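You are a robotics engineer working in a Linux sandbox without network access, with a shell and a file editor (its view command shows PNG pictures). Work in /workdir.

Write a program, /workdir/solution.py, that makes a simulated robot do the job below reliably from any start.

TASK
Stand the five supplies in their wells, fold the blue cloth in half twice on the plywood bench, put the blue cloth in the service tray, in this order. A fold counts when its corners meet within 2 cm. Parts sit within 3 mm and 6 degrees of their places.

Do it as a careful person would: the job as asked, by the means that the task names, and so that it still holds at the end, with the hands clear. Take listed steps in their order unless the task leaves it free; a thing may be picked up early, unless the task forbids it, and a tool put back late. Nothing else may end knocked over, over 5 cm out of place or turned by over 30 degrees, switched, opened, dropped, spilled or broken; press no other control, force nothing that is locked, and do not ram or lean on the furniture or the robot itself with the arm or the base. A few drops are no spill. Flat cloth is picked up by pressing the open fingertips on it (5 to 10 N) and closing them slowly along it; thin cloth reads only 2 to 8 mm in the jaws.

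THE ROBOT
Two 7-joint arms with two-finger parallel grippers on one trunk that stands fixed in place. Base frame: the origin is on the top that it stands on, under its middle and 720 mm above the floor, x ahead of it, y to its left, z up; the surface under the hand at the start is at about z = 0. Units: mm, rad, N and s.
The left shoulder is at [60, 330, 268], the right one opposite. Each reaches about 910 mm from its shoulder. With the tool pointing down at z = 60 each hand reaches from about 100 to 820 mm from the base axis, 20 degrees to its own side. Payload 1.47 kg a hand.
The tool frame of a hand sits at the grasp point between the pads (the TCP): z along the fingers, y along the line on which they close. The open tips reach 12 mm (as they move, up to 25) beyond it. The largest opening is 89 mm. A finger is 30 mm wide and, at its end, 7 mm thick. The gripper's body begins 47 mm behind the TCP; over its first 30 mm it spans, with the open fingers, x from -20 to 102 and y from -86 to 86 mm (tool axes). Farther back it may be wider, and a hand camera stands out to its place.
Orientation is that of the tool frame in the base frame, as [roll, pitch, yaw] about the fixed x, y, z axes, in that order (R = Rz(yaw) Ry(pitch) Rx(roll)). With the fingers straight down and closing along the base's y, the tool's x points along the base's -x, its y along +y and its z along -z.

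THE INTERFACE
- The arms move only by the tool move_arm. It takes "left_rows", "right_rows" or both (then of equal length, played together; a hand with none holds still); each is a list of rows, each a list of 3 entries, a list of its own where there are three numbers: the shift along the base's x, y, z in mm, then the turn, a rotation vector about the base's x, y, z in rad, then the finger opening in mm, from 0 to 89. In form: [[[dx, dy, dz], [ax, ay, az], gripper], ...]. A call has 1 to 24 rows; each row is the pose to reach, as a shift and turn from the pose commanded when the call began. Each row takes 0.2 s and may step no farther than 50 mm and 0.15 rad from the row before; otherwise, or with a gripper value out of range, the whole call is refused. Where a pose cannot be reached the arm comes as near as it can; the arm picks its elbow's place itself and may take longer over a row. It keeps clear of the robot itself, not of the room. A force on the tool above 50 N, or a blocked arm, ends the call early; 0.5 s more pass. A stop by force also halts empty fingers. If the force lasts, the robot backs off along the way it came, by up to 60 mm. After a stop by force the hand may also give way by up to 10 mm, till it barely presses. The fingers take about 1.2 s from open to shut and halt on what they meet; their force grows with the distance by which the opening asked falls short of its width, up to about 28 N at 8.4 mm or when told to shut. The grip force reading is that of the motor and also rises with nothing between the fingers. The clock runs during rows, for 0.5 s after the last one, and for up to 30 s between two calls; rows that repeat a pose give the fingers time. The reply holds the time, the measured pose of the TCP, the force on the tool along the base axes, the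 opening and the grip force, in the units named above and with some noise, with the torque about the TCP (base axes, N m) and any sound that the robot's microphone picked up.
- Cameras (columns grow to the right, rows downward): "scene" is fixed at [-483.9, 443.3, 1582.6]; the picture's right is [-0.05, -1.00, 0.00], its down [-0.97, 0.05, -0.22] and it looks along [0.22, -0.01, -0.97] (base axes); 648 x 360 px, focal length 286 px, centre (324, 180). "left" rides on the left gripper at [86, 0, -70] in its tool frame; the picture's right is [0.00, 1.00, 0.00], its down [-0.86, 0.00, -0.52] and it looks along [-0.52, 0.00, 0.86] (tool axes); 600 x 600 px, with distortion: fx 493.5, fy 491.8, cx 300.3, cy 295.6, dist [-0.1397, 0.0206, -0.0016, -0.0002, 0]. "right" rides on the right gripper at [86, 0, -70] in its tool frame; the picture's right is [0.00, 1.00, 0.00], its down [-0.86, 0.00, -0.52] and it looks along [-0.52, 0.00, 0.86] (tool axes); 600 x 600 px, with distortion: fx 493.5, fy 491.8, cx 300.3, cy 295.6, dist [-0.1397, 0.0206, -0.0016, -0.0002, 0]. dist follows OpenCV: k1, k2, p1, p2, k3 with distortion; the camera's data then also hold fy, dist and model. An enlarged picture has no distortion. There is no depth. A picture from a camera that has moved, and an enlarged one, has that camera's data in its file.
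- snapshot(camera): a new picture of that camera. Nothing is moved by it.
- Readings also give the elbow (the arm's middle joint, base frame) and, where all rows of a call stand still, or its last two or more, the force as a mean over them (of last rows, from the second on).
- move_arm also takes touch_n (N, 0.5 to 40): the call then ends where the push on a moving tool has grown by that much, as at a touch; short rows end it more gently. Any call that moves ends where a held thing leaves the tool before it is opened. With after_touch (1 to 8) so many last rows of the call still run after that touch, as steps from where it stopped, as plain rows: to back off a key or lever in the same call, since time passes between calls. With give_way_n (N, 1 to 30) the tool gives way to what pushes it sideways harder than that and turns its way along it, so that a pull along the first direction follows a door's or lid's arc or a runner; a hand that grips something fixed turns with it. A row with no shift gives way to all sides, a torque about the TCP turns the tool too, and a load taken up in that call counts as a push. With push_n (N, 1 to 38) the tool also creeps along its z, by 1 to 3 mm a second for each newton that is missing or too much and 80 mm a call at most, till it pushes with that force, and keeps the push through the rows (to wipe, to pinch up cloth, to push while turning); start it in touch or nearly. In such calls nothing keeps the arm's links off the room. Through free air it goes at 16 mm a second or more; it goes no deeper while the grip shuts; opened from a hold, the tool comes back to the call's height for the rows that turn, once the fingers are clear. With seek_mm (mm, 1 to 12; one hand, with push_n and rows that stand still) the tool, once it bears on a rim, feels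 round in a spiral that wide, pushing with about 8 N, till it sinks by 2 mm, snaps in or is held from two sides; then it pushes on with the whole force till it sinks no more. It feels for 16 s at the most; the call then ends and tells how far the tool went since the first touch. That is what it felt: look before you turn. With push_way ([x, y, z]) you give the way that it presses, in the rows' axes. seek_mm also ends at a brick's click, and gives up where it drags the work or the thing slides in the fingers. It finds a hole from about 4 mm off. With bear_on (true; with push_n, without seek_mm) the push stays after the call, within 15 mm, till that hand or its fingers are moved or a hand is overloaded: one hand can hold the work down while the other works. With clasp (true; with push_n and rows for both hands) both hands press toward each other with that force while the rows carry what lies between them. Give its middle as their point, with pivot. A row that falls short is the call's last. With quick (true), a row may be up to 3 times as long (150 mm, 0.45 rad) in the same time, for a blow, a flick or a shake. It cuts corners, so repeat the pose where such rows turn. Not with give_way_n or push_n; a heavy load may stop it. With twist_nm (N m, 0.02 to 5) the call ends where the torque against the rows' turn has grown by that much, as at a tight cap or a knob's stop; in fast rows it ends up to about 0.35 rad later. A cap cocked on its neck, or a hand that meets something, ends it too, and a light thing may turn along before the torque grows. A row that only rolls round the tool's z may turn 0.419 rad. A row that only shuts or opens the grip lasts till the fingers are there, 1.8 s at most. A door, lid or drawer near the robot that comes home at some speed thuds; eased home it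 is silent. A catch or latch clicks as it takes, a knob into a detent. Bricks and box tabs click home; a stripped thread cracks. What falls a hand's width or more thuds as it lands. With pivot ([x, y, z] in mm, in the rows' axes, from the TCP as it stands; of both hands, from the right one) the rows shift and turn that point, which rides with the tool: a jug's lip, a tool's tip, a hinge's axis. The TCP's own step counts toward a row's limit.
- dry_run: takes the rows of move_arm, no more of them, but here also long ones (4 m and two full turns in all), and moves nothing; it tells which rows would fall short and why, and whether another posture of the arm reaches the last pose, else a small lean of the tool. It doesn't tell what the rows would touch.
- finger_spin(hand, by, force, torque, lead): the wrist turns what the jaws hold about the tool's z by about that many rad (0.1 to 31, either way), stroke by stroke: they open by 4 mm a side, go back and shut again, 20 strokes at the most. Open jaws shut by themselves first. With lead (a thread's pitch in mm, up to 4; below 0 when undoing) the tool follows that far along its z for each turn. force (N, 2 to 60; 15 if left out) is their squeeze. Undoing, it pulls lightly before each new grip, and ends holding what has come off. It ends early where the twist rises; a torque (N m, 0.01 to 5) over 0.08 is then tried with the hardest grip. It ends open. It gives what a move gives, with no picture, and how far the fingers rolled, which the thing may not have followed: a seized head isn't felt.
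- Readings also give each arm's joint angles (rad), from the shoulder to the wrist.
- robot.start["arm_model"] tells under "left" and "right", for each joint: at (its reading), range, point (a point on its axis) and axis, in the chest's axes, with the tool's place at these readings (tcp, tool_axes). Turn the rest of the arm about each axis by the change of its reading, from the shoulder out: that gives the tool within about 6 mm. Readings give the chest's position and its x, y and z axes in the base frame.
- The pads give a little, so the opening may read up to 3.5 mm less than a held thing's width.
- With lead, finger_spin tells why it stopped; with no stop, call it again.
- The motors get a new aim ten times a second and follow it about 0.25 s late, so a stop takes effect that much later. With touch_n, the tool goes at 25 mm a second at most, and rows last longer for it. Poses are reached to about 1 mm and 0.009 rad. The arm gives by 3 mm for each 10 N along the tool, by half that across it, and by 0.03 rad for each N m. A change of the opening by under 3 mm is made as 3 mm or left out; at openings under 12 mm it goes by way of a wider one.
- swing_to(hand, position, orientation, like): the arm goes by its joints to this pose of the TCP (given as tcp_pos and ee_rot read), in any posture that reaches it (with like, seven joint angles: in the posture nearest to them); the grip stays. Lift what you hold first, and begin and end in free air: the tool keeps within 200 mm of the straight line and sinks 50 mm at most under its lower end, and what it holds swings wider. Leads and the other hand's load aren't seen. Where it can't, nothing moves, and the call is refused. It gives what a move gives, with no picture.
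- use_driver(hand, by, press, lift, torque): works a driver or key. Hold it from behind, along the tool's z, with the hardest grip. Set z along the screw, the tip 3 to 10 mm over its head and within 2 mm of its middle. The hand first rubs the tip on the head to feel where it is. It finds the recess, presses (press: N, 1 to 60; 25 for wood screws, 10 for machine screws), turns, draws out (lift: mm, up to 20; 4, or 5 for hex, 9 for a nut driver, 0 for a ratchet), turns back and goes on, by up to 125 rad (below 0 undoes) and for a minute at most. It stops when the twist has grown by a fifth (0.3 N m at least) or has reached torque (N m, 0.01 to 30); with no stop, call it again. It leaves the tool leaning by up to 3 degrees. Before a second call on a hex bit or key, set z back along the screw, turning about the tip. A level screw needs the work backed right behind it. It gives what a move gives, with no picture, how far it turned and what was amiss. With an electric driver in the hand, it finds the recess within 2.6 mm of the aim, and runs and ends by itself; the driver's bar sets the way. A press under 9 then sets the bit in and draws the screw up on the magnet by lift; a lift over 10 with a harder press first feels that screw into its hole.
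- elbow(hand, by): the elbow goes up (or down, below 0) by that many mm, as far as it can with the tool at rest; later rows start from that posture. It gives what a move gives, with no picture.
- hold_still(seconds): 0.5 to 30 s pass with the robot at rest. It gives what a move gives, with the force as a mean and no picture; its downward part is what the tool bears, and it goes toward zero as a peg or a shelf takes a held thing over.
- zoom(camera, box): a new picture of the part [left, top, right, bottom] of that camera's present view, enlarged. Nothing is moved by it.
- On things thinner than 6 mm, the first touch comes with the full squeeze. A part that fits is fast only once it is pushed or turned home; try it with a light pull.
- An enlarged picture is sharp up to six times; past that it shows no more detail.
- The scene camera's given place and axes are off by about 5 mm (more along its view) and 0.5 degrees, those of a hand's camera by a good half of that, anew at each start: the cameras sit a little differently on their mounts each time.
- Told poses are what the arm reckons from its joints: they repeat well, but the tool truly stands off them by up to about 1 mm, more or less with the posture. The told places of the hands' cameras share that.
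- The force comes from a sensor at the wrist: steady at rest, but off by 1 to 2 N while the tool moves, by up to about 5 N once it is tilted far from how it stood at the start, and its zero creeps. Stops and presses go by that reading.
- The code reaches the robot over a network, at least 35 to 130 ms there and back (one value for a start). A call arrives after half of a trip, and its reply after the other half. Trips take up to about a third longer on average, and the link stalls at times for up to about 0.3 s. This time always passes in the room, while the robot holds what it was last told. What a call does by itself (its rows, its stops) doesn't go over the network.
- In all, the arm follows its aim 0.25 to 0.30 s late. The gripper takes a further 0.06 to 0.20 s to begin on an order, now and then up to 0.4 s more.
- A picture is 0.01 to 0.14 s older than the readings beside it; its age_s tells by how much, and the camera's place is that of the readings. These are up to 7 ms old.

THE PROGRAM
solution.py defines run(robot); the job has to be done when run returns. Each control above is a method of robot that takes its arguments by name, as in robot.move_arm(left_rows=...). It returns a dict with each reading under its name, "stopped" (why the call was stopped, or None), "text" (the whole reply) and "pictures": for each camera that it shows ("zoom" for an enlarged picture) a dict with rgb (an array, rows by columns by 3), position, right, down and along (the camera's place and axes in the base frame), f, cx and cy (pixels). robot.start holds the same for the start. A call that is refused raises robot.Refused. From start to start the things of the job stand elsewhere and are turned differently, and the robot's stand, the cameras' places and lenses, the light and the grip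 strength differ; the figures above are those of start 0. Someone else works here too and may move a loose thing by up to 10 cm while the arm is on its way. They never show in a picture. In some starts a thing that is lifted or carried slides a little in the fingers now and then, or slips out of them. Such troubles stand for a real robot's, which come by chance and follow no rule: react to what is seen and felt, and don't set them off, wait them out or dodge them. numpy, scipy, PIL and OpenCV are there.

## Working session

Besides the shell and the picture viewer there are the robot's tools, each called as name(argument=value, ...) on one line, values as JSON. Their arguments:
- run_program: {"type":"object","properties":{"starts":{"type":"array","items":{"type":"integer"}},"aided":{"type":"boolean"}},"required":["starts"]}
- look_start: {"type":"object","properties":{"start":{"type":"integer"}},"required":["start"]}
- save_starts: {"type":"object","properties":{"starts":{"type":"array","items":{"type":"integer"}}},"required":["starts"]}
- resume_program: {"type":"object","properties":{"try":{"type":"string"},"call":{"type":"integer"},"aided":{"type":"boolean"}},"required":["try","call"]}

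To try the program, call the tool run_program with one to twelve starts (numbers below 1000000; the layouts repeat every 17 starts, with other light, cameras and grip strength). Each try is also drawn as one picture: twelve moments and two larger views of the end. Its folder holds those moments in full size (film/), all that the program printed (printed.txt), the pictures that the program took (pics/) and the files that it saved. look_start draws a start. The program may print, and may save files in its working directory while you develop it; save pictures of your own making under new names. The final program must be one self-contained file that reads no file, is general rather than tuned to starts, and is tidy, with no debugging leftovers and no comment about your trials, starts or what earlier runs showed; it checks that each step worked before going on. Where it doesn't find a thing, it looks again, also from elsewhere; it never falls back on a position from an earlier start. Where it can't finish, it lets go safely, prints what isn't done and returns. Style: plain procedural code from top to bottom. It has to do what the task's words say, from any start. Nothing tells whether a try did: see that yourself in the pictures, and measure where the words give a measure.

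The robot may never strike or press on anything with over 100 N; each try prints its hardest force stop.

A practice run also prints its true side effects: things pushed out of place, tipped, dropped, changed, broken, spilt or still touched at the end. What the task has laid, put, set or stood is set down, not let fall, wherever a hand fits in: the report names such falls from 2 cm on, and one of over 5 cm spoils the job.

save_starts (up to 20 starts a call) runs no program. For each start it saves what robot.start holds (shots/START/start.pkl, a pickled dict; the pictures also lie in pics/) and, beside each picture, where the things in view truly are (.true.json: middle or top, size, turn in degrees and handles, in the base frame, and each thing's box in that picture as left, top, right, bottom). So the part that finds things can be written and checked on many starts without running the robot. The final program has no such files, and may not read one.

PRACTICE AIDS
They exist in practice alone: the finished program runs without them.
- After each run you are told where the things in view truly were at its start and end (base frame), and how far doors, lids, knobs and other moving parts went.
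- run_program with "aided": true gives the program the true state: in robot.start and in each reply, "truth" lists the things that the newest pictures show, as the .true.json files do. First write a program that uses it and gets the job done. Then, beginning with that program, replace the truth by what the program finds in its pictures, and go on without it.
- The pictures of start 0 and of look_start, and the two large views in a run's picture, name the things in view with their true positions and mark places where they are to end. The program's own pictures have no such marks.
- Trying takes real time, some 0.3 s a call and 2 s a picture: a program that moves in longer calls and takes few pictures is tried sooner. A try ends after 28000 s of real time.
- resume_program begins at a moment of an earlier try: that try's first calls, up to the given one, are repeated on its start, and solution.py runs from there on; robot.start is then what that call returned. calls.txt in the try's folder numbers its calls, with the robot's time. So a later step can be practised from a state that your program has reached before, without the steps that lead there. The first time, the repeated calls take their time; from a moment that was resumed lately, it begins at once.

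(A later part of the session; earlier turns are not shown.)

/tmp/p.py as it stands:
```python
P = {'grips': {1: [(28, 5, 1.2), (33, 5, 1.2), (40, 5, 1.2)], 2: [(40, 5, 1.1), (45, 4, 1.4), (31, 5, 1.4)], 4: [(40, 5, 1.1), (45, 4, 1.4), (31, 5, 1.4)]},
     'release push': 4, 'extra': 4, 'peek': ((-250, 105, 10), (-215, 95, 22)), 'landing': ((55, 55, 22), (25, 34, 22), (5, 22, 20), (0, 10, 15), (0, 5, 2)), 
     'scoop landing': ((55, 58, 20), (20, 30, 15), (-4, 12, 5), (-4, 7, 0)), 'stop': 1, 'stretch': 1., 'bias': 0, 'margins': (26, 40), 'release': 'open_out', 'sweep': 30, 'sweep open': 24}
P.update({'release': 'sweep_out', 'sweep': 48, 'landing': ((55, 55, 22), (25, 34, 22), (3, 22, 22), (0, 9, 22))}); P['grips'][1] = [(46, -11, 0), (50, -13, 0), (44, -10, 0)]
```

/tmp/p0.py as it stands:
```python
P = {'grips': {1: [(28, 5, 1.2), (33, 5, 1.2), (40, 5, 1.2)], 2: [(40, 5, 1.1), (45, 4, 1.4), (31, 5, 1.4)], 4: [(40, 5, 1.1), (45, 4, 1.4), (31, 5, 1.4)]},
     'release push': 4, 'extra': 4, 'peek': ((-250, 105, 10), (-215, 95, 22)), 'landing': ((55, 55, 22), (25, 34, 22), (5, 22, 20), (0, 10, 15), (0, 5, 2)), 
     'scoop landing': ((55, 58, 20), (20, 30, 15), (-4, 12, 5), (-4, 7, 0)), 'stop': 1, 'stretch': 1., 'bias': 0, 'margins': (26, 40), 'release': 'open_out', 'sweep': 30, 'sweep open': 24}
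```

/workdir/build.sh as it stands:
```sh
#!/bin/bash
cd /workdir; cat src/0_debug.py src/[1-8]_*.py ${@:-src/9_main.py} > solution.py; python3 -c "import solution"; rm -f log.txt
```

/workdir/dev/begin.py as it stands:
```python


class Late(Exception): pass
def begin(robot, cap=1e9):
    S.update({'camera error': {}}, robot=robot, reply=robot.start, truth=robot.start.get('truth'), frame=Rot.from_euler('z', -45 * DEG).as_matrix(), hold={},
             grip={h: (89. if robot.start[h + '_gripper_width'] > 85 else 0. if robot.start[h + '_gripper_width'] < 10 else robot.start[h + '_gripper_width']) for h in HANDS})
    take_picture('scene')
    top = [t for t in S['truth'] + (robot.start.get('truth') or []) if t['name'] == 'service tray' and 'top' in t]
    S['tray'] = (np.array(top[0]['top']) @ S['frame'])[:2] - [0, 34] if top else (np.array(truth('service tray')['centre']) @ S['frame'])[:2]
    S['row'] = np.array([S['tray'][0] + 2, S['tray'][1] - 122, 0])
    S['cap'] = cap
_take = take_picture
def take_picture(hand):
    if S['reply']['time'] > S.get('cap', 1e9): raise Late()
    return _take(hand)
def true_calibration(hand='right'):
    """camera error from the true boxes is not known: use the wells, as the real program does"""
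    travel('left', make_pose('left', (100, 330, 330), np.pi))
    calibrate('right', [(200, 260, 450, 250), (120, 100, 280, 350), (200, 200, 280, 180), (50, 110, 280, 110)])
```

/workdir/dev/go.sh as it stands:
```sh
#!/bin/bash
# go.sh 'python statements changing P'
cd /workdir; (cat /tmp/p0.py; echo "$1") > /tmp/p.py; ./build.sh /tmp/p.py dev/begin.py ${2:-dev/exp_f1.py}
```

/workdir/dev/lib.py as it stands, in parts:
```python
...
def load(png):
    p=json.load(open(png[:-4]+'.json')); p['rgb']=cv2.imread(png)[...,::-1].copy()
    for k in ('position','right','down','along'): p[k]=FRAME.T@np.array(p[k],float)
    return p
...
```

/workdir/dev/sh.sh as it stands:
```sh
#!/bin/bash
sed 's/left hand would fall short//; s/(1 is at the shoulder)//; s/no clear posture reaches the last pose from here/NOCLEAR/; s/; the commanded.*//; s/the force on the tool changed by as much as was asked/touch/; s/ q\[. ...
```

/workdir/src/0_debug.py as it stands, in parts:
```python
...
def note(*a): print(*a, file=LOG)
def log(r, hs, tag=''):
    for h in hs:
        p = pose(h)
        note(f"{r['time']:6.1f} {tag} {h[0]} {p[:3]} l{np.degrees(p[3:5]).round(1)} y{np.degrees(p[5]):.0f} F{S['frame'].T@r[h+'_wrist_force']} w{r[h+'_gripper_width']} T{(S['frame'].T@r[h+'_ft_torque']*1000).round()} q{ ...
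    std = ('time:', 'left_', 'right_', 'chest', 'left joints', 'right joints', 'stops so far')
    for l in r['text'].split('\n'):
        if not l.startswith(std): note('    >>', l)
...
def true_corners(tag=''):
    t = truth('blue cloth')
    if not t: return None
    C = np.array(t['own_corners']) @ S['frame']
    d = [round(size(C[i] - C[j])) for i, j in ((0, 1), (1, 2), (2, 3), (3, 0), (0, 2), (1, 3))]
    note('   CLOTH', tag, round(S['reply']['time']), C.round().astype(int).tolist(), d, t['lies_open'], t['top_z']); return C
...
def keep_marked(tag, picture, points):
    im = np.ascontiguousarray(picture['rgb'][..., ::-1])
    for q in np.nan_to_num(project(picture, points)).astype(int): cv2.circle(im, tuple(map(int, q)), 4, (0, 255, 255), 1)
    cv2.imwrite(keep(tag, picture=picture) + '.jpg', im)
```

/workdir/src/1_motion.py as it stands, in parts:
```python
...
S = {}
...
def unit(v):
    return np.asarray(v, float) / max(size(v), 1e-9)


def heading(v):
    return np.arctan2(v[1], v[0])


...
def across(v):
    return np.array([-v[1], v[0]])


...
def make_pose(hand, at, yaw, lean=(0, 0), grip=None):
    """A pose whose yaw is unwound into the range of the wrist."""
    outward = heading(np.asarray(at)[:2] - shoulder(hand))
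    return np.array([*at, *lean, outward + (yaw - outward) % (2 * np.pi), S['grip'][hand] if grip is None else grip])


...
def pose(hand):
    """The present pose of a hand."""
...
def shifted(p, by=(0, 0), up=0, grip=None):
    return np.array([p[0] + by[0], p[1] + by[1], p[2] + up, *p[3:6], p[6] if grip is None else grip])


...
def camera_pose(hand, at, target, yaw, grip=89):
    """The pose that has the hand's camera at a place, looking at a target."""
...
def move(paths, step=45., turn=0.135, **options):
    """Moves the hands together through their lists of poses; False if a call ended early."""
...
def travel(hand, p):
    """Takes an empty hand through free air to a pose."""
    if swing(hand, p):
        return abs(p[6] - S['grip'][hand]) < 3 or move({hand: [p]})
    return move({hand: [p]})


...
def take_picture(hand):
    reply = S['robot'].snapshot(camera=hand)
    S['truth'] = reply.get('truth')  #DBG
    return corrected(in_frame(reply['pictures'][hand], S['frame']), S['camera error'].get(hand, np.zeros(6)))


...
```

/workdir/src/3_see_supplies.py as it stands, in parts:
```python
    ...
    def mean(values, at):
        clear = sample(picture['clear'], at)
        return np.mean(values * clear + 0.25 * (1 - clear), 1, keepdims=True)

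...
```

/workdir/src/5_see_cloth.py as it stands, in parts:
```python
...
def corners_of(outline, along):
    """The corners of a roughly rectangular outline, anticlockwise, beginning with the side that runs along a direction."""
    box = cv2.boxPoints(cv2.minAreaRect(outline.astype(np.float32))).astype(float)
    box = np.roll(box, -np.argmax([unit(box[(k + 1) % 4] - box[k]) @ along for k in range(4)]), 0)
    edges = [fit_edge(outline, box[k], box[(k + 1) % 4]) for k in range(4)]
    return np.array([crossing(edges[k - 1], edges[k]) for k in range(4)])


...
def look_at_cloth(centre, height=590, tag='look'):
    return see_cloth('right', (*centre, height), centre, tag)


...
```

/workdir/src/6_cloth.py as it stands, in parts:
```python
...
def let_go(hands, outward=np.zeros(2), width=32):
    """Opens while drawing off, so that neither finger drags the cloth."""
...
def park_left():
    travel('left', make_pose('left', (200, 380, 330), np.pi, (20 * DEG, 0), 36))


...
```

View /tmp/m.png

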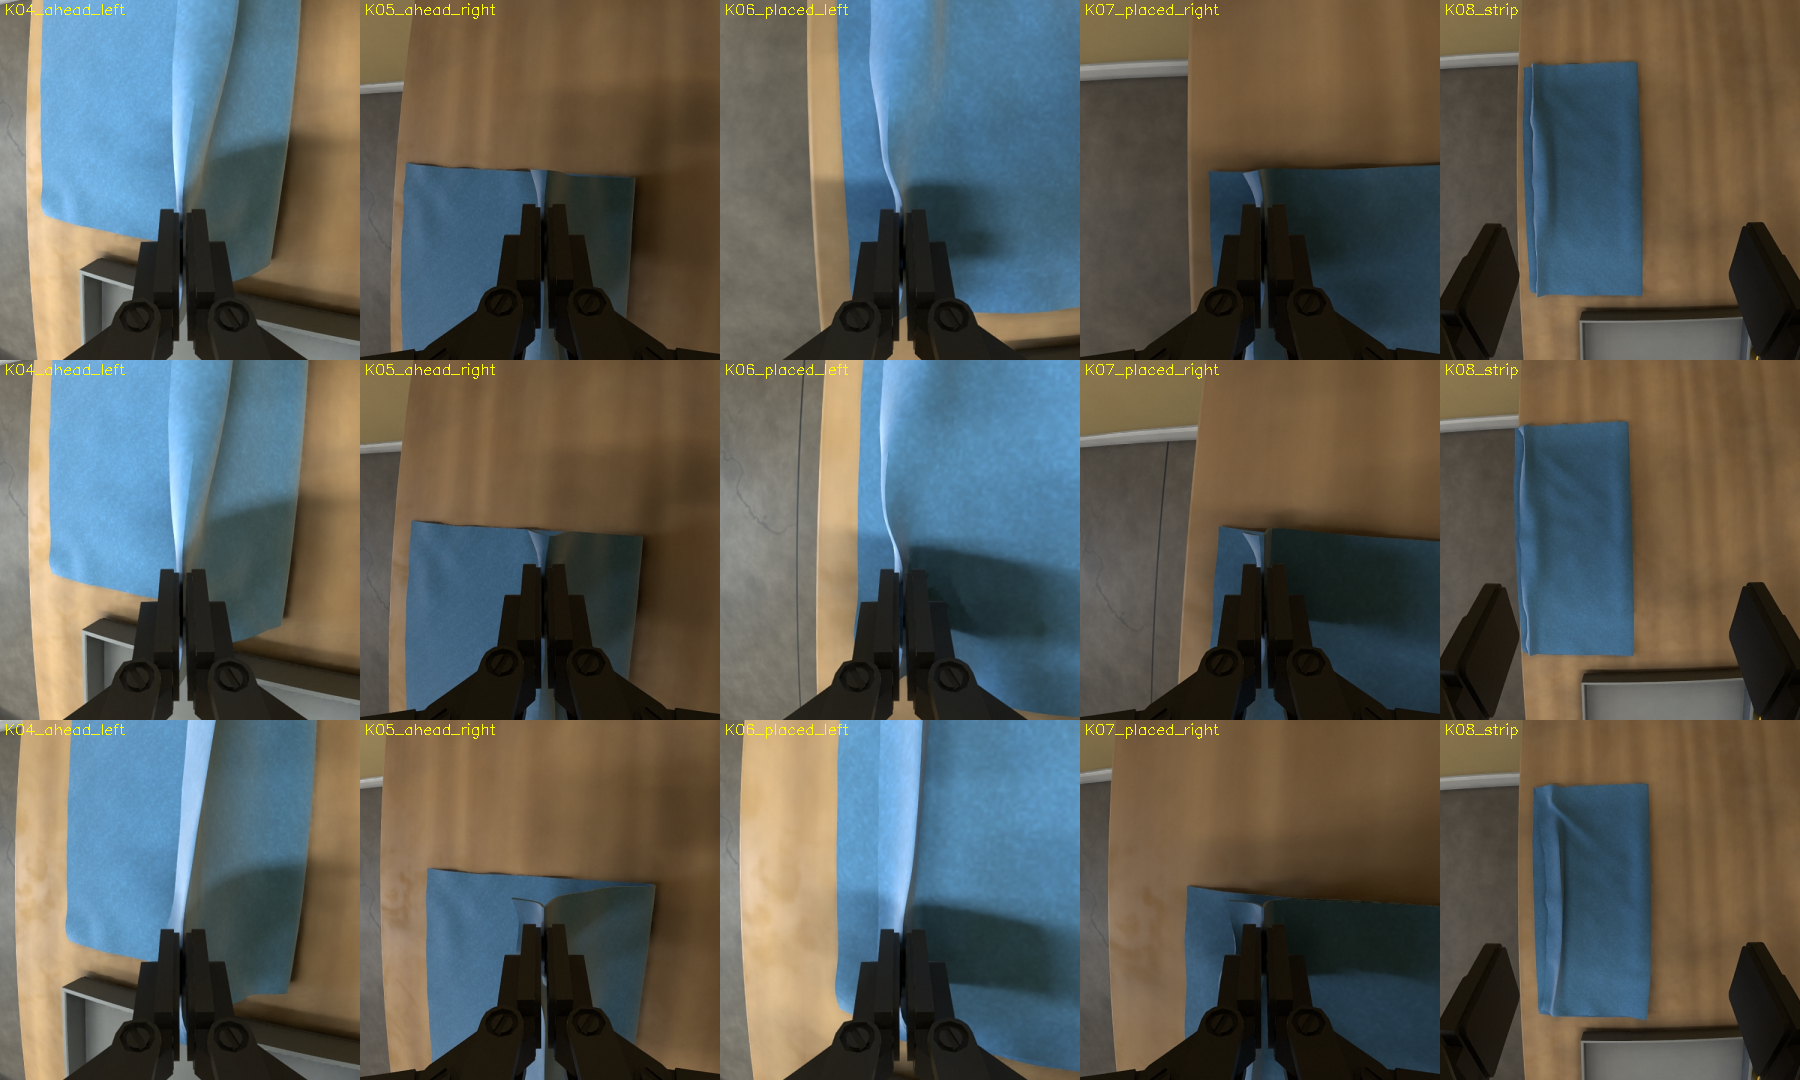

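```bash
cd /workdir; for r in 065 066; do grep -B8 -A0 "note ahead left" runs/${r}_start0/log.txt | tail -7 | cut -c1-170; grep -A26 "CLOTH square" runs/${r}_start0/log.txt | grep -v -E "CLOTH|note" | tail -12 | cut -c1-170; done
```

```text
 216.8  l [538.4 404.2 364.8] l[32.1  0.1] y180 F[ 2.   0.  -0.7] w4.2 T[ -14. -127.   30.] q[0.8, 0.6, -0.3, 1.1, 0.3, 1.0, -0.3]
 216.8  r [642.5 397.3 360.3] l[ 2.1 22.3] y180 F[-2.5 -0.5  0.6] w7.2 T[-14.  -0.  40.] q[0.0, 0.5, 0.2, 1.1, 0.1, 1.2, 1.0]
 221.3  l [538.7  81.  135.8] l[31.9 -0. ] y180 F[ 1.8 -0.1 -0.2] w4.2 T[ -28. -127.   50.] q[1.5, 0.8, -0.5, 1.4, 0.4, 0.4, 0.1]
 221.3  r [648.3  81.7 132.6] l[-12.   -0.2] y180 F[-2.3 -0.9 -0.1] w7.2 T[120.  -7. -20.] q[-0.3, 0.2, 0.1, 2.0, 0.1, 1.1, 0.5]
 222.7  l [538.5 166.9 110.2] l[32. -0.] y180 F[ 2.3 -0.1 -0.4] w4.2 T[   0. -141.   30.] q[1.3, 0.8, -0.4, 1.5, 0.4, 0.3, -0.1]
 222.7  r [648.3 169.  109.2] l[-11.9  -0.1] y180 F[-2.3 -0.6  0.2] w7.2 T[57. 57. 10.] q[-0.2, 0.4, 0.2, 1.8, 0.1, 1.1, 0.7]
   note ahead left [504. 308.] [503.6 308.8] 1.0 0.86
 250.1  l [514.6 303.5  29.6] l[32.2 -4.8] y178 F[0.5 1.2 6.6] w3.0 T[ -7. -92.  30.] q[0.8, 0.8, -0.0, 1.7, 0.7, 0.1, -0.7]
 250.1  r [633.8 302.3  29.9] l[-12.  -4.] y180 F[-1.5  0.8  7. ] w3.4 T[ 28. -99. -10.] q[-0.0, 0.9, 0.2, 1.3, -0.0, 1.1, 0.9]
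 251.1  l [511.6 295.1  51.7] l[31.7 -4.9] y178 F[ 2.3 -0.1 -0.1] w2.7 T[-14. -57.  10.] q[0.8, 0.8, -0.1, 1.7, 0.7, 0.2, -0.6]
 251.1  r [632.2 293.2  53.7] l[-12.4  -4.4] y180 F[-2.5 -0.6  0. ] w3.0 T[ 57. -42. -20.] q[-0.0, 0.8, 0.2, 1.4, -0.0, 1.2, 0.9]
 254.6  l [294.   63.2 209.9] l[32.3 -0.2] y180 F[ 3.1 -0.3 -0.6] w2.7 T[   7. -148.   20.] q[2.0, -0.1, -0.8, 2.3, -0.7, 0.4, 1.0]
 254.6  r [415.9  63.4 208.2] l[-12.    0.2] y180 F[-3.3 -0.6  0.4] w3.0 T[ 64.  49. -20.] q[-0.1, -0.5, 0.2, 2.6, 0.3, 1.2, 0.8]
 257.5  l [293.2 200.5  39.2] l[31.9 -0.2] y180 F[ 2.5  0.1 -0.3] w2.7 T[ -49. -134.   10.] q[1.6, 0.5, -0.8, 2.5, -0.7, -0.4, 0.9]
 257.5  r [414.4 203.8  37.1] l[-12.   0.] y180 F[-3.8 -1.7  3.3] w3.4 T[-57. -14. -20.] q[0.0, 0.3, 0.3, 2.4, 0.2, 0.6, 1.0]
 259.3  l [293.2 218.7  38.9] l[31.8 -0.1] y180 F[-0.3 -0.  -0.4] w37.6 T[-21. -78.   0.] q[1.6, 0.4, -0.8, 2.5, -0.7, -0.4, 0.9]
 259.3  r [415.8 220.1  36.8] l[-12.    0.1] y180 F[-0.6 -0.6  0.6] w38.4 T[  71. -127.  -20.] q[0.0, 0.3, 0.3, 2.3, 0.2, 0.6, 1.0]
 260.8  l [267.1 219.4 126.4] l[31.8 -0.1] y180 F[-0.   0.3 -0.2] w37.6 T[-42. -28. -10.] q[1.9, -0.1, -1.2, 2.6, -1.1, 0.0, 1.1]
 260.8  r [426.2 219.7 131.2] l[-12.    0.1] y180 F[-0.5 -0.5  0.9] w38.4 T[  49. -120.  -20.] q[0.0, 0.1, 0.3, 2.2, 0.2, 0.9, 1.0]
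 219.1  l [539.7 402.6 365.2] l[32. -0.] y180 F[ 2.1 -0.1 -0.7] w3.0 T[  57. -113.   40.] q[0.8, 0.6, -0.3, 1.1, 0.3, 1.0, -0.3]
 219.1  r [641.4 398.2 360.9] l[ 1.4 22.3] y180 F[-2.3 -0.6  0.3] w3.4 T[-64.  35.  40.] q[0.0, 0.6, 0.2, 1.0, 0.1, 1.2, 1.0]
 223.3  l [537.7  83.7 134.3] l[31.9  0.2] y180 F[ 1.6  0.4 -0.7] w3.0 T[-42. -85. -20.] q[1.5, 0.8, -0.5, 1.4, 0.4, 0.4, 0.1]
 223.3  r [647.7  82.4 132. ] l[-11.8   0.1] y180 F[-1.6 -0.6  0.6] w3.4 T[85. 14.  0.] q[-0.3, 0.2, 0.1, 2.0, 0.1, 1.1, 0.5]
 224.9  l [539.9 156.2 108.9] l[32.1 21.7] y180 F[ 0.4 -0.3 -0.7] w3.0 T[ 21. -92.   0.] q[1.6, 1.0, -0.8, 1.4, 0.2, 0.5, 0.3]
 224.9  r [647.4 159.7 107.5] l[-11.8  21.7] y180 F[-0.7 -1.   0.6] w3.4 T[ 14. -14.   0.] q[-0.4, 0.3, 0.2, 2.1, 0.5, 0.8, 0.2]
   note ahead left [506. 319.] [505.1 325.7] 1.0 0.86
 253.1  l [521.9 288.6  30.4] l[32.3 -5.9] y177 F[-0.7  1.1  7.2] w8.7 T[-99. -42.  10.] q[0.4, 0.9, 0.3, 1.6, -0.5, 0.1, 0.2]
 253.1  r [632.4 287.9  30. ] l[-12.1  -4. ] y179 F[-1.1  0.8  7.1] w6.5 T[ -7. -64.  10.] q[-0.0, 0.8, 0.2, 1.4, 0.0, 1.1, 0.9]
 254.7  l [519.5 281.8  53.3] l[31.7 -5.6] y177 F[ 0.1 -0.1 -0.2] w6.5 T[-35. -64.  30.] q[0.4, 0.8, 0.4, 1.7, -0.5, 0.2, 0.2]
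 254.7  r [631.6 278.9  55.8] l[-12.4  -4.1] y179 F[-1.1 -0.4  0.5] w4.6 T[  49. -120.    0.] q[-0.0, 0.8, 0.2, 1.4, 0.0, 1.1, 0.9]
 258.4  l [297.4  60.5 209.7] l[31.9 -0.2] y180 F[ 0.1  0.  -0.4] w6.5 T[-28. -85.  30.] q[0.8, -0.0, 0.4, 2.3, -0.6, 0.4, 0.9]
 258.4  r [410.5  63.4 207.4] l[-12.   -0.3] y180 F[-0.6 -0.6  0.1] w4.6 T[ 42. -14.   0.] q[-0.0, -0.5, 0.2, 2.6, 0.3, 1.2, 0.8]
 261.3  l [299.3 200.   38.7] l[32.  0.] y180 F[-0.1 -0.1  0.2] w6.5 T[-57. -14.  20.] q[0.6, 0.4, 0.2, 2.3, -2.1, 0.1, 2.1]
 261.3  r [410.8 203.8  37.1] l[-11.8  -0.2] y180 F[-0.5 -0.6  0.9] w4.6 T[-21. -78.   0.] q[0.1, 0.2, 0.3, 2.4, 0.2, 0.6, 1.0]
 263.1  l [298.5 216.8  38.4] l[32.  -0.1] y180 F[-0.2 -0.1 -0.2] w38.0 T[-28. -42.  20.] q[0.6, 0.4, 0.2, 2.3, -2.1, 0.1, 2.1]
 263.1  r [410.8 219.6  36.1] l[-11.7  -0.3] y180 F[-0.1 -0.8  0.8] w38.4 T[ 28. -42. -20.] q[0.1, 0.3, 0.3, 2.3, 0.2, 0.6, 1.0]
 264.5  l [271.3 216.7 125.9] l[32.  -0.1] y180 F[-0.2  0.1 -0.2] w38.0 T[-28. -57.  10.] q[0.7, -0.0, 0.1, 2.6, -0.9, -0.0, 0.9]
 264.5  r [421.1 219.7 130.3] l[-11.7  -0.2] y180 F[-0.4 -1.   0.2] w38.0 T[113. -85. -40.] q[0.0, 0.1, 0.3, 2.2, 0.2, 0.9, 1.0]
```

```bash
cd /workdir; for r in runs/038_*; do echo "== $r $(cat $r/printed.txt | tr '\n' ' ' | cut -c1-80)"; grep -h -E "CLOTH (wide|spread|heap)|pinched|>>" $r/log.txt | dev/sh.sh 118 | head -14; done
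```

```text
== runs/038_start0 variant True flat 129 
   CLOTH heap 25 [[949, 13, 4], [880, 90, 2], [744, 71, 1], [861, -45, 5]] [103, 138, 165, 105, 213, 136] 0.24 63.0
   pinched {'right': 2.7}
   pinched {'left': 1.9}
   CLOTH wide 93 [[965, 204, 10], [673, 81, 7], [560, 328, 2], [669, 65, 1]] [317, 272, 285, 328, 424, 17] 0.5 26.0
   pinched {'right': 1.9}
   CLOTH wide 122 [[890, 332, 3], [553, 334, 2], [596, 46, 2], [880, 7, 6]] [337, 291, 286, 325, 410, 462] 0.93 29.0
   CLOTH spread 129 [[890, 332, 3], [553, 334, 2], [564, 8, 1], [880, 7, 6]] [337, 326, 316, 325, 460, 462] 0.95 13.0
   pinched {'left': 2.7, 'right': 2.3}
   pinched {'left': 1.9, 'right': 2.3}
   pinched {'left': 2.7, 'right': 3.4}
   pinched {'left': 2.7, 'right': 4.2}
   pinched {'right': 3.0}
== runs/038_start1 variant False late 
   CLOTH heap 25 [[799, -47, 8], [750, 34, 1], [628, 24, 1], [712, -118, 9]] [95, 122, 165, 113, 185, 157] 0.22 60.0
   pinched {'right': 2.0}
   pinched {'left': 2.4}
   CLOTH wide 86 [[722, 240, 1], [482, 76, 1], [733, 202, 1], [869, -60, 3]] [290, 280, 296, 334, 39, 410] 0.5 29.0
   pinched {'right': 2.0}
   CLOTH wide 114 [[761, 48, 1], [482, 40, 1], [468, 294, 8], [749, 312, 1]] [279, 254, 281, 264, 382, 381] 0.71 29.0
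   pinched {'right': 2.4}
   CLOTH wide 145 [[759, 37, 33], [482, 41, 1], [466, 296, 7], [688, 309, 2]] [279, 256, 222, 283, 393, 338] 0.65 33.0
   pinched {'right': 2.4}
   CLOTH wide 177 [[751, 41, 11], [488, 47, 1], [455, 294, 6], [734, 318, 1]] [263, 250, 280, 278, 389, 366] 0.68 30.0
   CLOTH spread 185 [[754, 46, 14], [477, 45, 2], [453, 288, 6], [732, 320, 1]] [277, 245, 281, 276, 387, 375] 0.7 28.
   pinched {'right': 2.4}
== runs/038_start15 variant False late 
   CLOTH heap 23 [[810, 63, 10], [738, 139, 1], [630, 145, 1], [747, -7, 2]] [104, 108, 192, 94, 198, 146] 0.2 67.0
   pinched {'right': 3.4}
   pinched {'left': 2.3}
   CLOTH wide 97 [[921, -26, 7], [790, 268, 6], [528, 143, 2], [791, 278, 1]] [322, 291, 296, 331, 429, 11] 0.45 35.0
   pinched {'right': 1.5}
   pinched {'right': 1.9}
   CLOTH wide 145 [[817, 399, 2], [828, 112, 14], [528, 93, 3], [538, 373, 11]] [287, 301, 280, 281, 421, 390] 0.8 25.
   pinched {'right': 2.3}
    >> left hand : row 5 (row 5: the arm would meet the other arm; short by 13.0 mm and 0.0 rad)
   CLOTH wide 174 [[824, 397, 2], [558, 346, 1], [529, 93, 2], [792, 71, 1]] [271, 254, 264, 328, 423, 361] 0.72 25.0
   pinched {'right': 1.9}
== runs/038_start2 variant True late 
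   CLOTH heap 25 [[824, 34, 3], [764, 85, 1], [642, 72, 2], [752, -64, 1]] [79, 122, 175, 122, 186, 150] 0.19 68.0
   pinched {'right': 3.2}
   pinched {'left': 2.3}
   CLOTH wide 86 [[877, 226, 10], [715, 159, 1], [508, 346, 1], [652, 119, 1]] [176, 278, 269, 249, 387, 75] 0.47 41.0
   pinched {'right': 2.1}
   CLOTH wide 118 [[888, 281, 3], [576, 327, 17], [529, 42, 0], [817, 37, 1]] [316, 289, 289, 255, 431, 378] 0.89 29.0
   pinched {'right': 2.3}
   CLOTH wide 146 [[887, 281, 4], [576, 328, 17], [530, 42, 0], [832, 33, 2]] [316, 290, 302, 254, 429, 391] 0.86 27.0
   pinched {'right': 3.2}
   CLOTH wide 172 [[892, 278, 4], [580, 328, 17], [529, 40, 0], [834, 45, 1]] [316, 293, 305, 240, 434, 381] 0.85 29.0
   CLOTH spread 181 [[892, 278, 4], [580, 328, 17], [519, 23, 1], [834, 45, 1]] [316, 312, 315, 240, 452, 381] 0.87 29
   pinched {'right': 3.7}
== runs/038_start3 variant True flat 189 
   CLOTH heap 23 [[922, 6, 17], [927, 97, 17], [773, 135, 2], [756, 4, 1]] [91, 160, 133, 167, 198, 196] 0.21 71.0
   pinched {'right': 2.8}
   pinched {'left': 2.0}
   CLOTH wide 87 [[928, 209, 5], [771, 156, 3], [561, 344, 4], [684, 78, 4]] [165, 281, 293, 277, 391, 117] 0.45 34.0
   pinched {'right': 2.0}
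   CLOTH wide 120 [[907, 339, 1], [581, 342, 20], [584, 45, 7], [882, 14, 10]] [327, 297, 300, 326, 436, 445] 0.94 31.
   pinched {'right': 2.0}
   CLOTH wide 149 [[915, 338, 1], [585, 346, 17], [583, 45, 7], [885, 12, 7]] [331, 301, 303, 327, 443, 449] 0.93 30.0
   pinched {'right': 2.0}
   CLOTH wide 181 [[922, 314, 1], [597, 344, 17], [584, 45, 7], [890, 44, 1]] [327, 299, 306, 272, 432, 419] 0.85 30.0
   CLOTH spread 189 [[922, 314, 1], [597, 344, 17], [570, 44, 1], [890, 44, 1]] [327, 301, 320, 272, 444, 419] 0.87 18
   pinched {'left': 2.5, 'right': 2.8}
   pinched {'left': 2.8, 'right': 11.5}
   pinched {'right': 2.8}
== runs/038_start4 variant True flat 127 
   CLOTH heap 23 [[929, -24, 1], [931, 77, 1], [793, 107, 1], [858, -24, 6]] [101, 141, 147, 71, 189, 125] 0.21 64.0
   pinched {'right': 3.1}
   pinched {'left': 2.3}
   CLOTH wide 84 [[938, 225, 6], [732, 97, 1], [554, 348, 0], [698, 100, 1]] [242, 307, 287, 270, 403, 34] 0.45 36.0
   pinched {'right': 2.1}
   CLOTH wide 118 [[948, 286, 5], [619, 348, 1], [581, 39, 1], [882, 57, 1]] [335, 311, 302, 239, 443, 393] 0.87 27.0
   CLOTH spread 127 [[948, 286, 5], [619, 348, 1], [561, 27, 1], [882, 57, 1]] [335, 326, 322, 239, 466, 393] 0.88 21.
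   pinched {'left': 2.3, 'right': 2.3}
   pinched {'left': 2.7, 'right': 2.1}
   pinched {'left': 3.1, 'right': 3.1}
   pinched {'left': 4.8, 'right': 3.6}
   pinched {'left': 3.1, 'right': 3.6}
   pinched {'right': 3.1}
== runs/038_start5 variant True late 
   CLOTH heap 24 [[873, 58, 10], [816, 120, 1], [661, 153, 2], [786, -29, 1]] [85, 158, 221, 123, 232, 152] 0.23 64.0
   pinched {'right': 3.2}
   pinched {'left': 2.1}
   CLOTH wide 84 [[904, 215, 3], [622, 123, 2], [480, 356, 1], [629, 65, 1]] [296, 273, 327, 313, 446, 58] 0.44 30.0
   pinched {'right': 1.5}
   pinched {'right': 2.1}
   CLOTH wide 137 [[852, 333, 6], [540, 313, 24], [506, 27, 1], [830, 81, 3]] [314, 289, 328, 253, 462, 373] 0.85 24.0
   pinched {'right': 3.2}
   CLOTH wide 165 [[899, 262, 5], [588, 310, 25], [508, 28, 1], [832, 52, 3]] [315, 294, 325, 220, 456, 355] 0.82 27.0
   pinched {'right': 2.1}
== runs/038_start6 variant True late 
   CLOTH heap 24 [[890, -41, 1], [851, 66, 1], [735, 86, 1], [807, -63, 2]] [114, 118, 165, 86, 200, 137] 0.22 69.0
   pinched {'right': 3.5}
   pinched {'left': 2.4}
   CLOTH wide 80 [[942, 215, 12], [653, 173, 1], [550, 349, 1], [687, 133, 1]] [292, 205, 256, 268, 414, 52] 0.4 36.0
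   pinched {'right': 2.4}
   CLOTH wide 108 [[968, 248, 10], [806, 92, 3], [577, 34, 1], [873, 115, 1]] [225, 236, 307, 163, 446, 71] 0.42 28.0
   pinched {'right': 1.9}
   CLOTH wide 138 [[971, 223, 5], [659, 339, 14], [577, 34, 1], [873, 112, 1]] [333, 317, 306, 148, 437, 312] 0.79 23.
    >> stopped in row 10 (right hand): the held thing left the tool
   pinched {'right': 2.4}
   CLOTH wide 175 [[915, 222, 2], [685, 330, 15], [577, 34, 1], [866, 112, 1]] [254, 316, 300, 120, 387, 284] 0.68 27.
   CLOTH spread 181 [[915, 222, 2], [685, 330, 15], [566, 32, 1], [866, 112, 1]] [254, 321, 310, 120, 397, 284] 0.69 2
   pinched {'right': 3.2}
== runs/038_start7 variant False late 
   CLOTH heap 24 [[854, 34, 9], [783, 73, 1], [629, 62, 1], [757, -37, 26]] [82, 154, 164, 122, 227, 116] 0.24 64.0
   pinched {'right': 2.4}
   pinched {'left': 2.0}
   CLOTH wide 86 [[940, -42, 1], [790, 255, 3], [512, 100, 14], [788, 214, 1]] [333, 318, 299, 297, 451, 41] 0.55 20.0
   pinched {'right': 1.4}
    >> stopped in row 1 (right hand): the held thing left the tool
   pinched {'right': 0.0}
   pinched {'right': 2.0}
   CLOTH wide 147 [[858, 279, 2], [825, 74, 5], [512, 49, 13], [528, 301, 1]] [208, 314, 252, 330, 415, 373] 0.74 18.0
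   pinched {'right': 3.1}
   CLOTH wide 179 [[873, 271, 1], [815, 57, 15], [512, 52, 17], [542, 318, 1]] [222, 303, 268, 335, 423, 378] 0.76 26.
   pinched {'right': 4.1}
   pinched {'right': 3.7}
   pinched {'right': 5.1}
== runs/038_start8 variant True flat 147 
   CLOTH heap 24 [[951, -21, 8], [889, 54, 1], [751, 42, 1], [870, -106, 1]] [98, 138, 190, 118, 210, 162] 0.2 61.0
   pinched {'right': 4.0}
   pinched {'left': 2.4}
   CLOTH wide 86 [[952, 207, 8], [665, 83, 1], [532, 354, 7], [660, 64, 3]] [313, 302, 317, 326, 445, 19] 0.45 37.0
   pinched {'right': 1.6}
   pinched {'right': 1.2}
   pinched {'right': 2.0}
   CLOTH wide 139 [[906, 323, 1], [570, 334, 4], [554, 23, 4], [865, 8, 2]] [336, 311, 312, 318, 462, 440] 0.91 21.0
   CLOTH spread 147 [[906, 323, 1], [570, 334, 4], [554, 13, 3], [865, 8, 2]] [336, 321, 311, 318, 469, 440] 0.92 18.0
   pinched {'left': 1.6, 'right': 2.4}
   pinched {'left': 3.2, 'right': 3.6}
   pinched {'left': 3.6, 'right': 3.6}
   pinched {'left': 3.2, 'right': 3.6}
   pinched {'left': 3.6, 'right': 3.6}
```

```bash
cd /workdir; python3 - <<'E'
import pickle,cv2,numpy as np,glob
rows=[]
for s in (2,3,4,5,6,8):
    fs=[f for f in sorted(glob.glob(f'runs/038_start{s}/K*wide.pkl'))][:3]
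    ims=[cv2.resize(np.ascontiguousarray(pickle.load(open(f,'rb'))['picture']['rgb'][60:560,60:560,::-1]),(310,310),interpolation=cv2.INTER_AREA) for f in fs]
    while len(ims)<3: ims.append(ims[0]*0)
    cv2.putText(ims[0],str(s),(4,14),0,0.5,(0,255,255),1)
    rows.append(np.vstack(ims))
cv2.imwrite('/tmp/m.png',np.hstack(rows))
E
```

```text
(no output)
```

View /tmp/m.png

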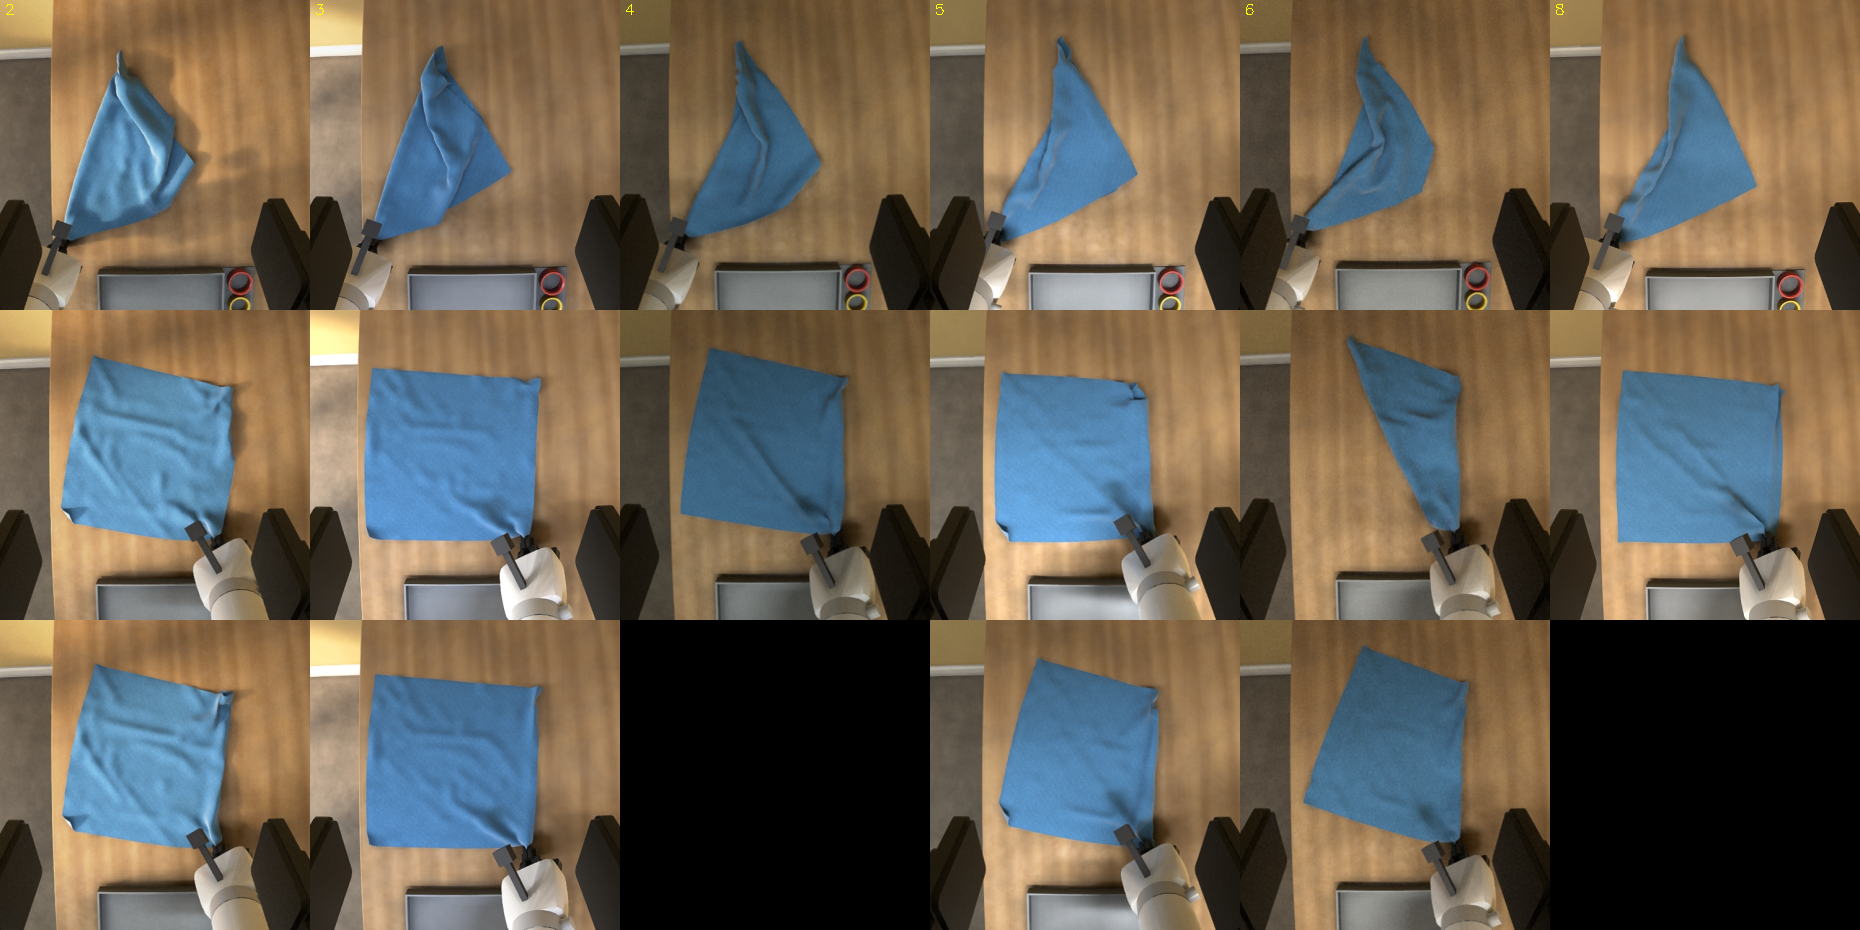

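```bash
cd /workdir; awk '$2>134 && $2<140' runs/038_start5/calls.txt; grep -A3 -B4 "CLOTH wide 137" runs/038_start5/log.txt | dev/sh.sh 150
cat > dev/exp_iron.py <<'E'


def shot(tag):
    keep_marked(tag, take_picture('right'), [[0, 0, 0]]); true_corners(tag)

def run(robot):
    begin(robot)
    S['edge'] = S['tray'][1] + 248
    S['hold']['left'] = np.array([-12, 0, 22])
    let_go(['left'], -V); park_left()
    outline = look_at_cloth(S['tray'] + [365, 55], 590, 'flat')
    corners = corners_of(outline, -U); note('   note corners', corners.round().tolist())
    b, a = corners[:2]
    inward = unit(corners.mean(0) - a)
    view = camera_pose('right', np.array([*(a + [110, 40]), 130]), [*a, 5], np.pi)
    travel('right', view); shot('before')
    for wait, stop in ((1, 13), (12, 13), (1, 4)):
        at = lambda d, z: make_pose('right', (*(a + inward * d), z + 24.5), heading(inward) + np.pi / 2 * 0, (0, 0), 0)
        at = lambda d, z: make_pose('right', (*(a + inward * d), z + 24.5), heading(across(inward)) + np.pi, (0, 0), 0)
        travel('right', at(60, 70))
        move({'right': [at(60, 5), at(stop, 4.5)]}, step=10)
        move({'right': [shifted(pose('right'), 0.03 * k * U) for k in range(7)]}, push_n=8, push_way=[0, 0, -1], bear_on=True)
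        S['reply'] = robot.hold_still(seconds=wait); log(S['reply'], ['right']); shot('pressed')
        move({'right': [shifted(pose('right'), up=60)]})
        travel('right', shifted(view, grip=60)); shot('after')
E
dev/go.sh "" dev/exp_iron.py
```

```text
59 135.4 s swing_to
60 136.8 s move_arm
61 136.8 s snapshot
62 139.2 s swing_to
 130.4  r [802.1  46.2  31.6] l[-0.  0.] y145 F[0.5 0.1 2.5] w2.1
 133.2  r [802.3  27.  139.5] l[ 0. -0.] y145 F[ 0.3 -0.1  0.2] w31.5
 135.4 swing r [647.1 175.  485.4] l[31.  0.] y180 F[-1.3 -0.6 -0.2] w31.5
 136.8  r [647.3 175.5 485.3] l[31. -0.] y180 F[-1.1 -0.8 -0.5] w88.7
   CLOTH wide 137 [[852, 333, 6], [540, 313, 24], [506, 27, 1], [830, 81, 3]] [314, 289, 328, 253, 462, 373] 0.85 24.0
   pick (([832.,  69.]), ([-0.9,  0.4]), np.float32(0.3590925)) 303
 139.2 swing r [797.5  86.8 134.8] l[0. 0.] y153 F[ 0.  -0.1  0.1] w88.7
 141.3  r [798.7  85.1 133.7] l[-0. -0.] y154 F[0.  0.  0.2] w36.5
```

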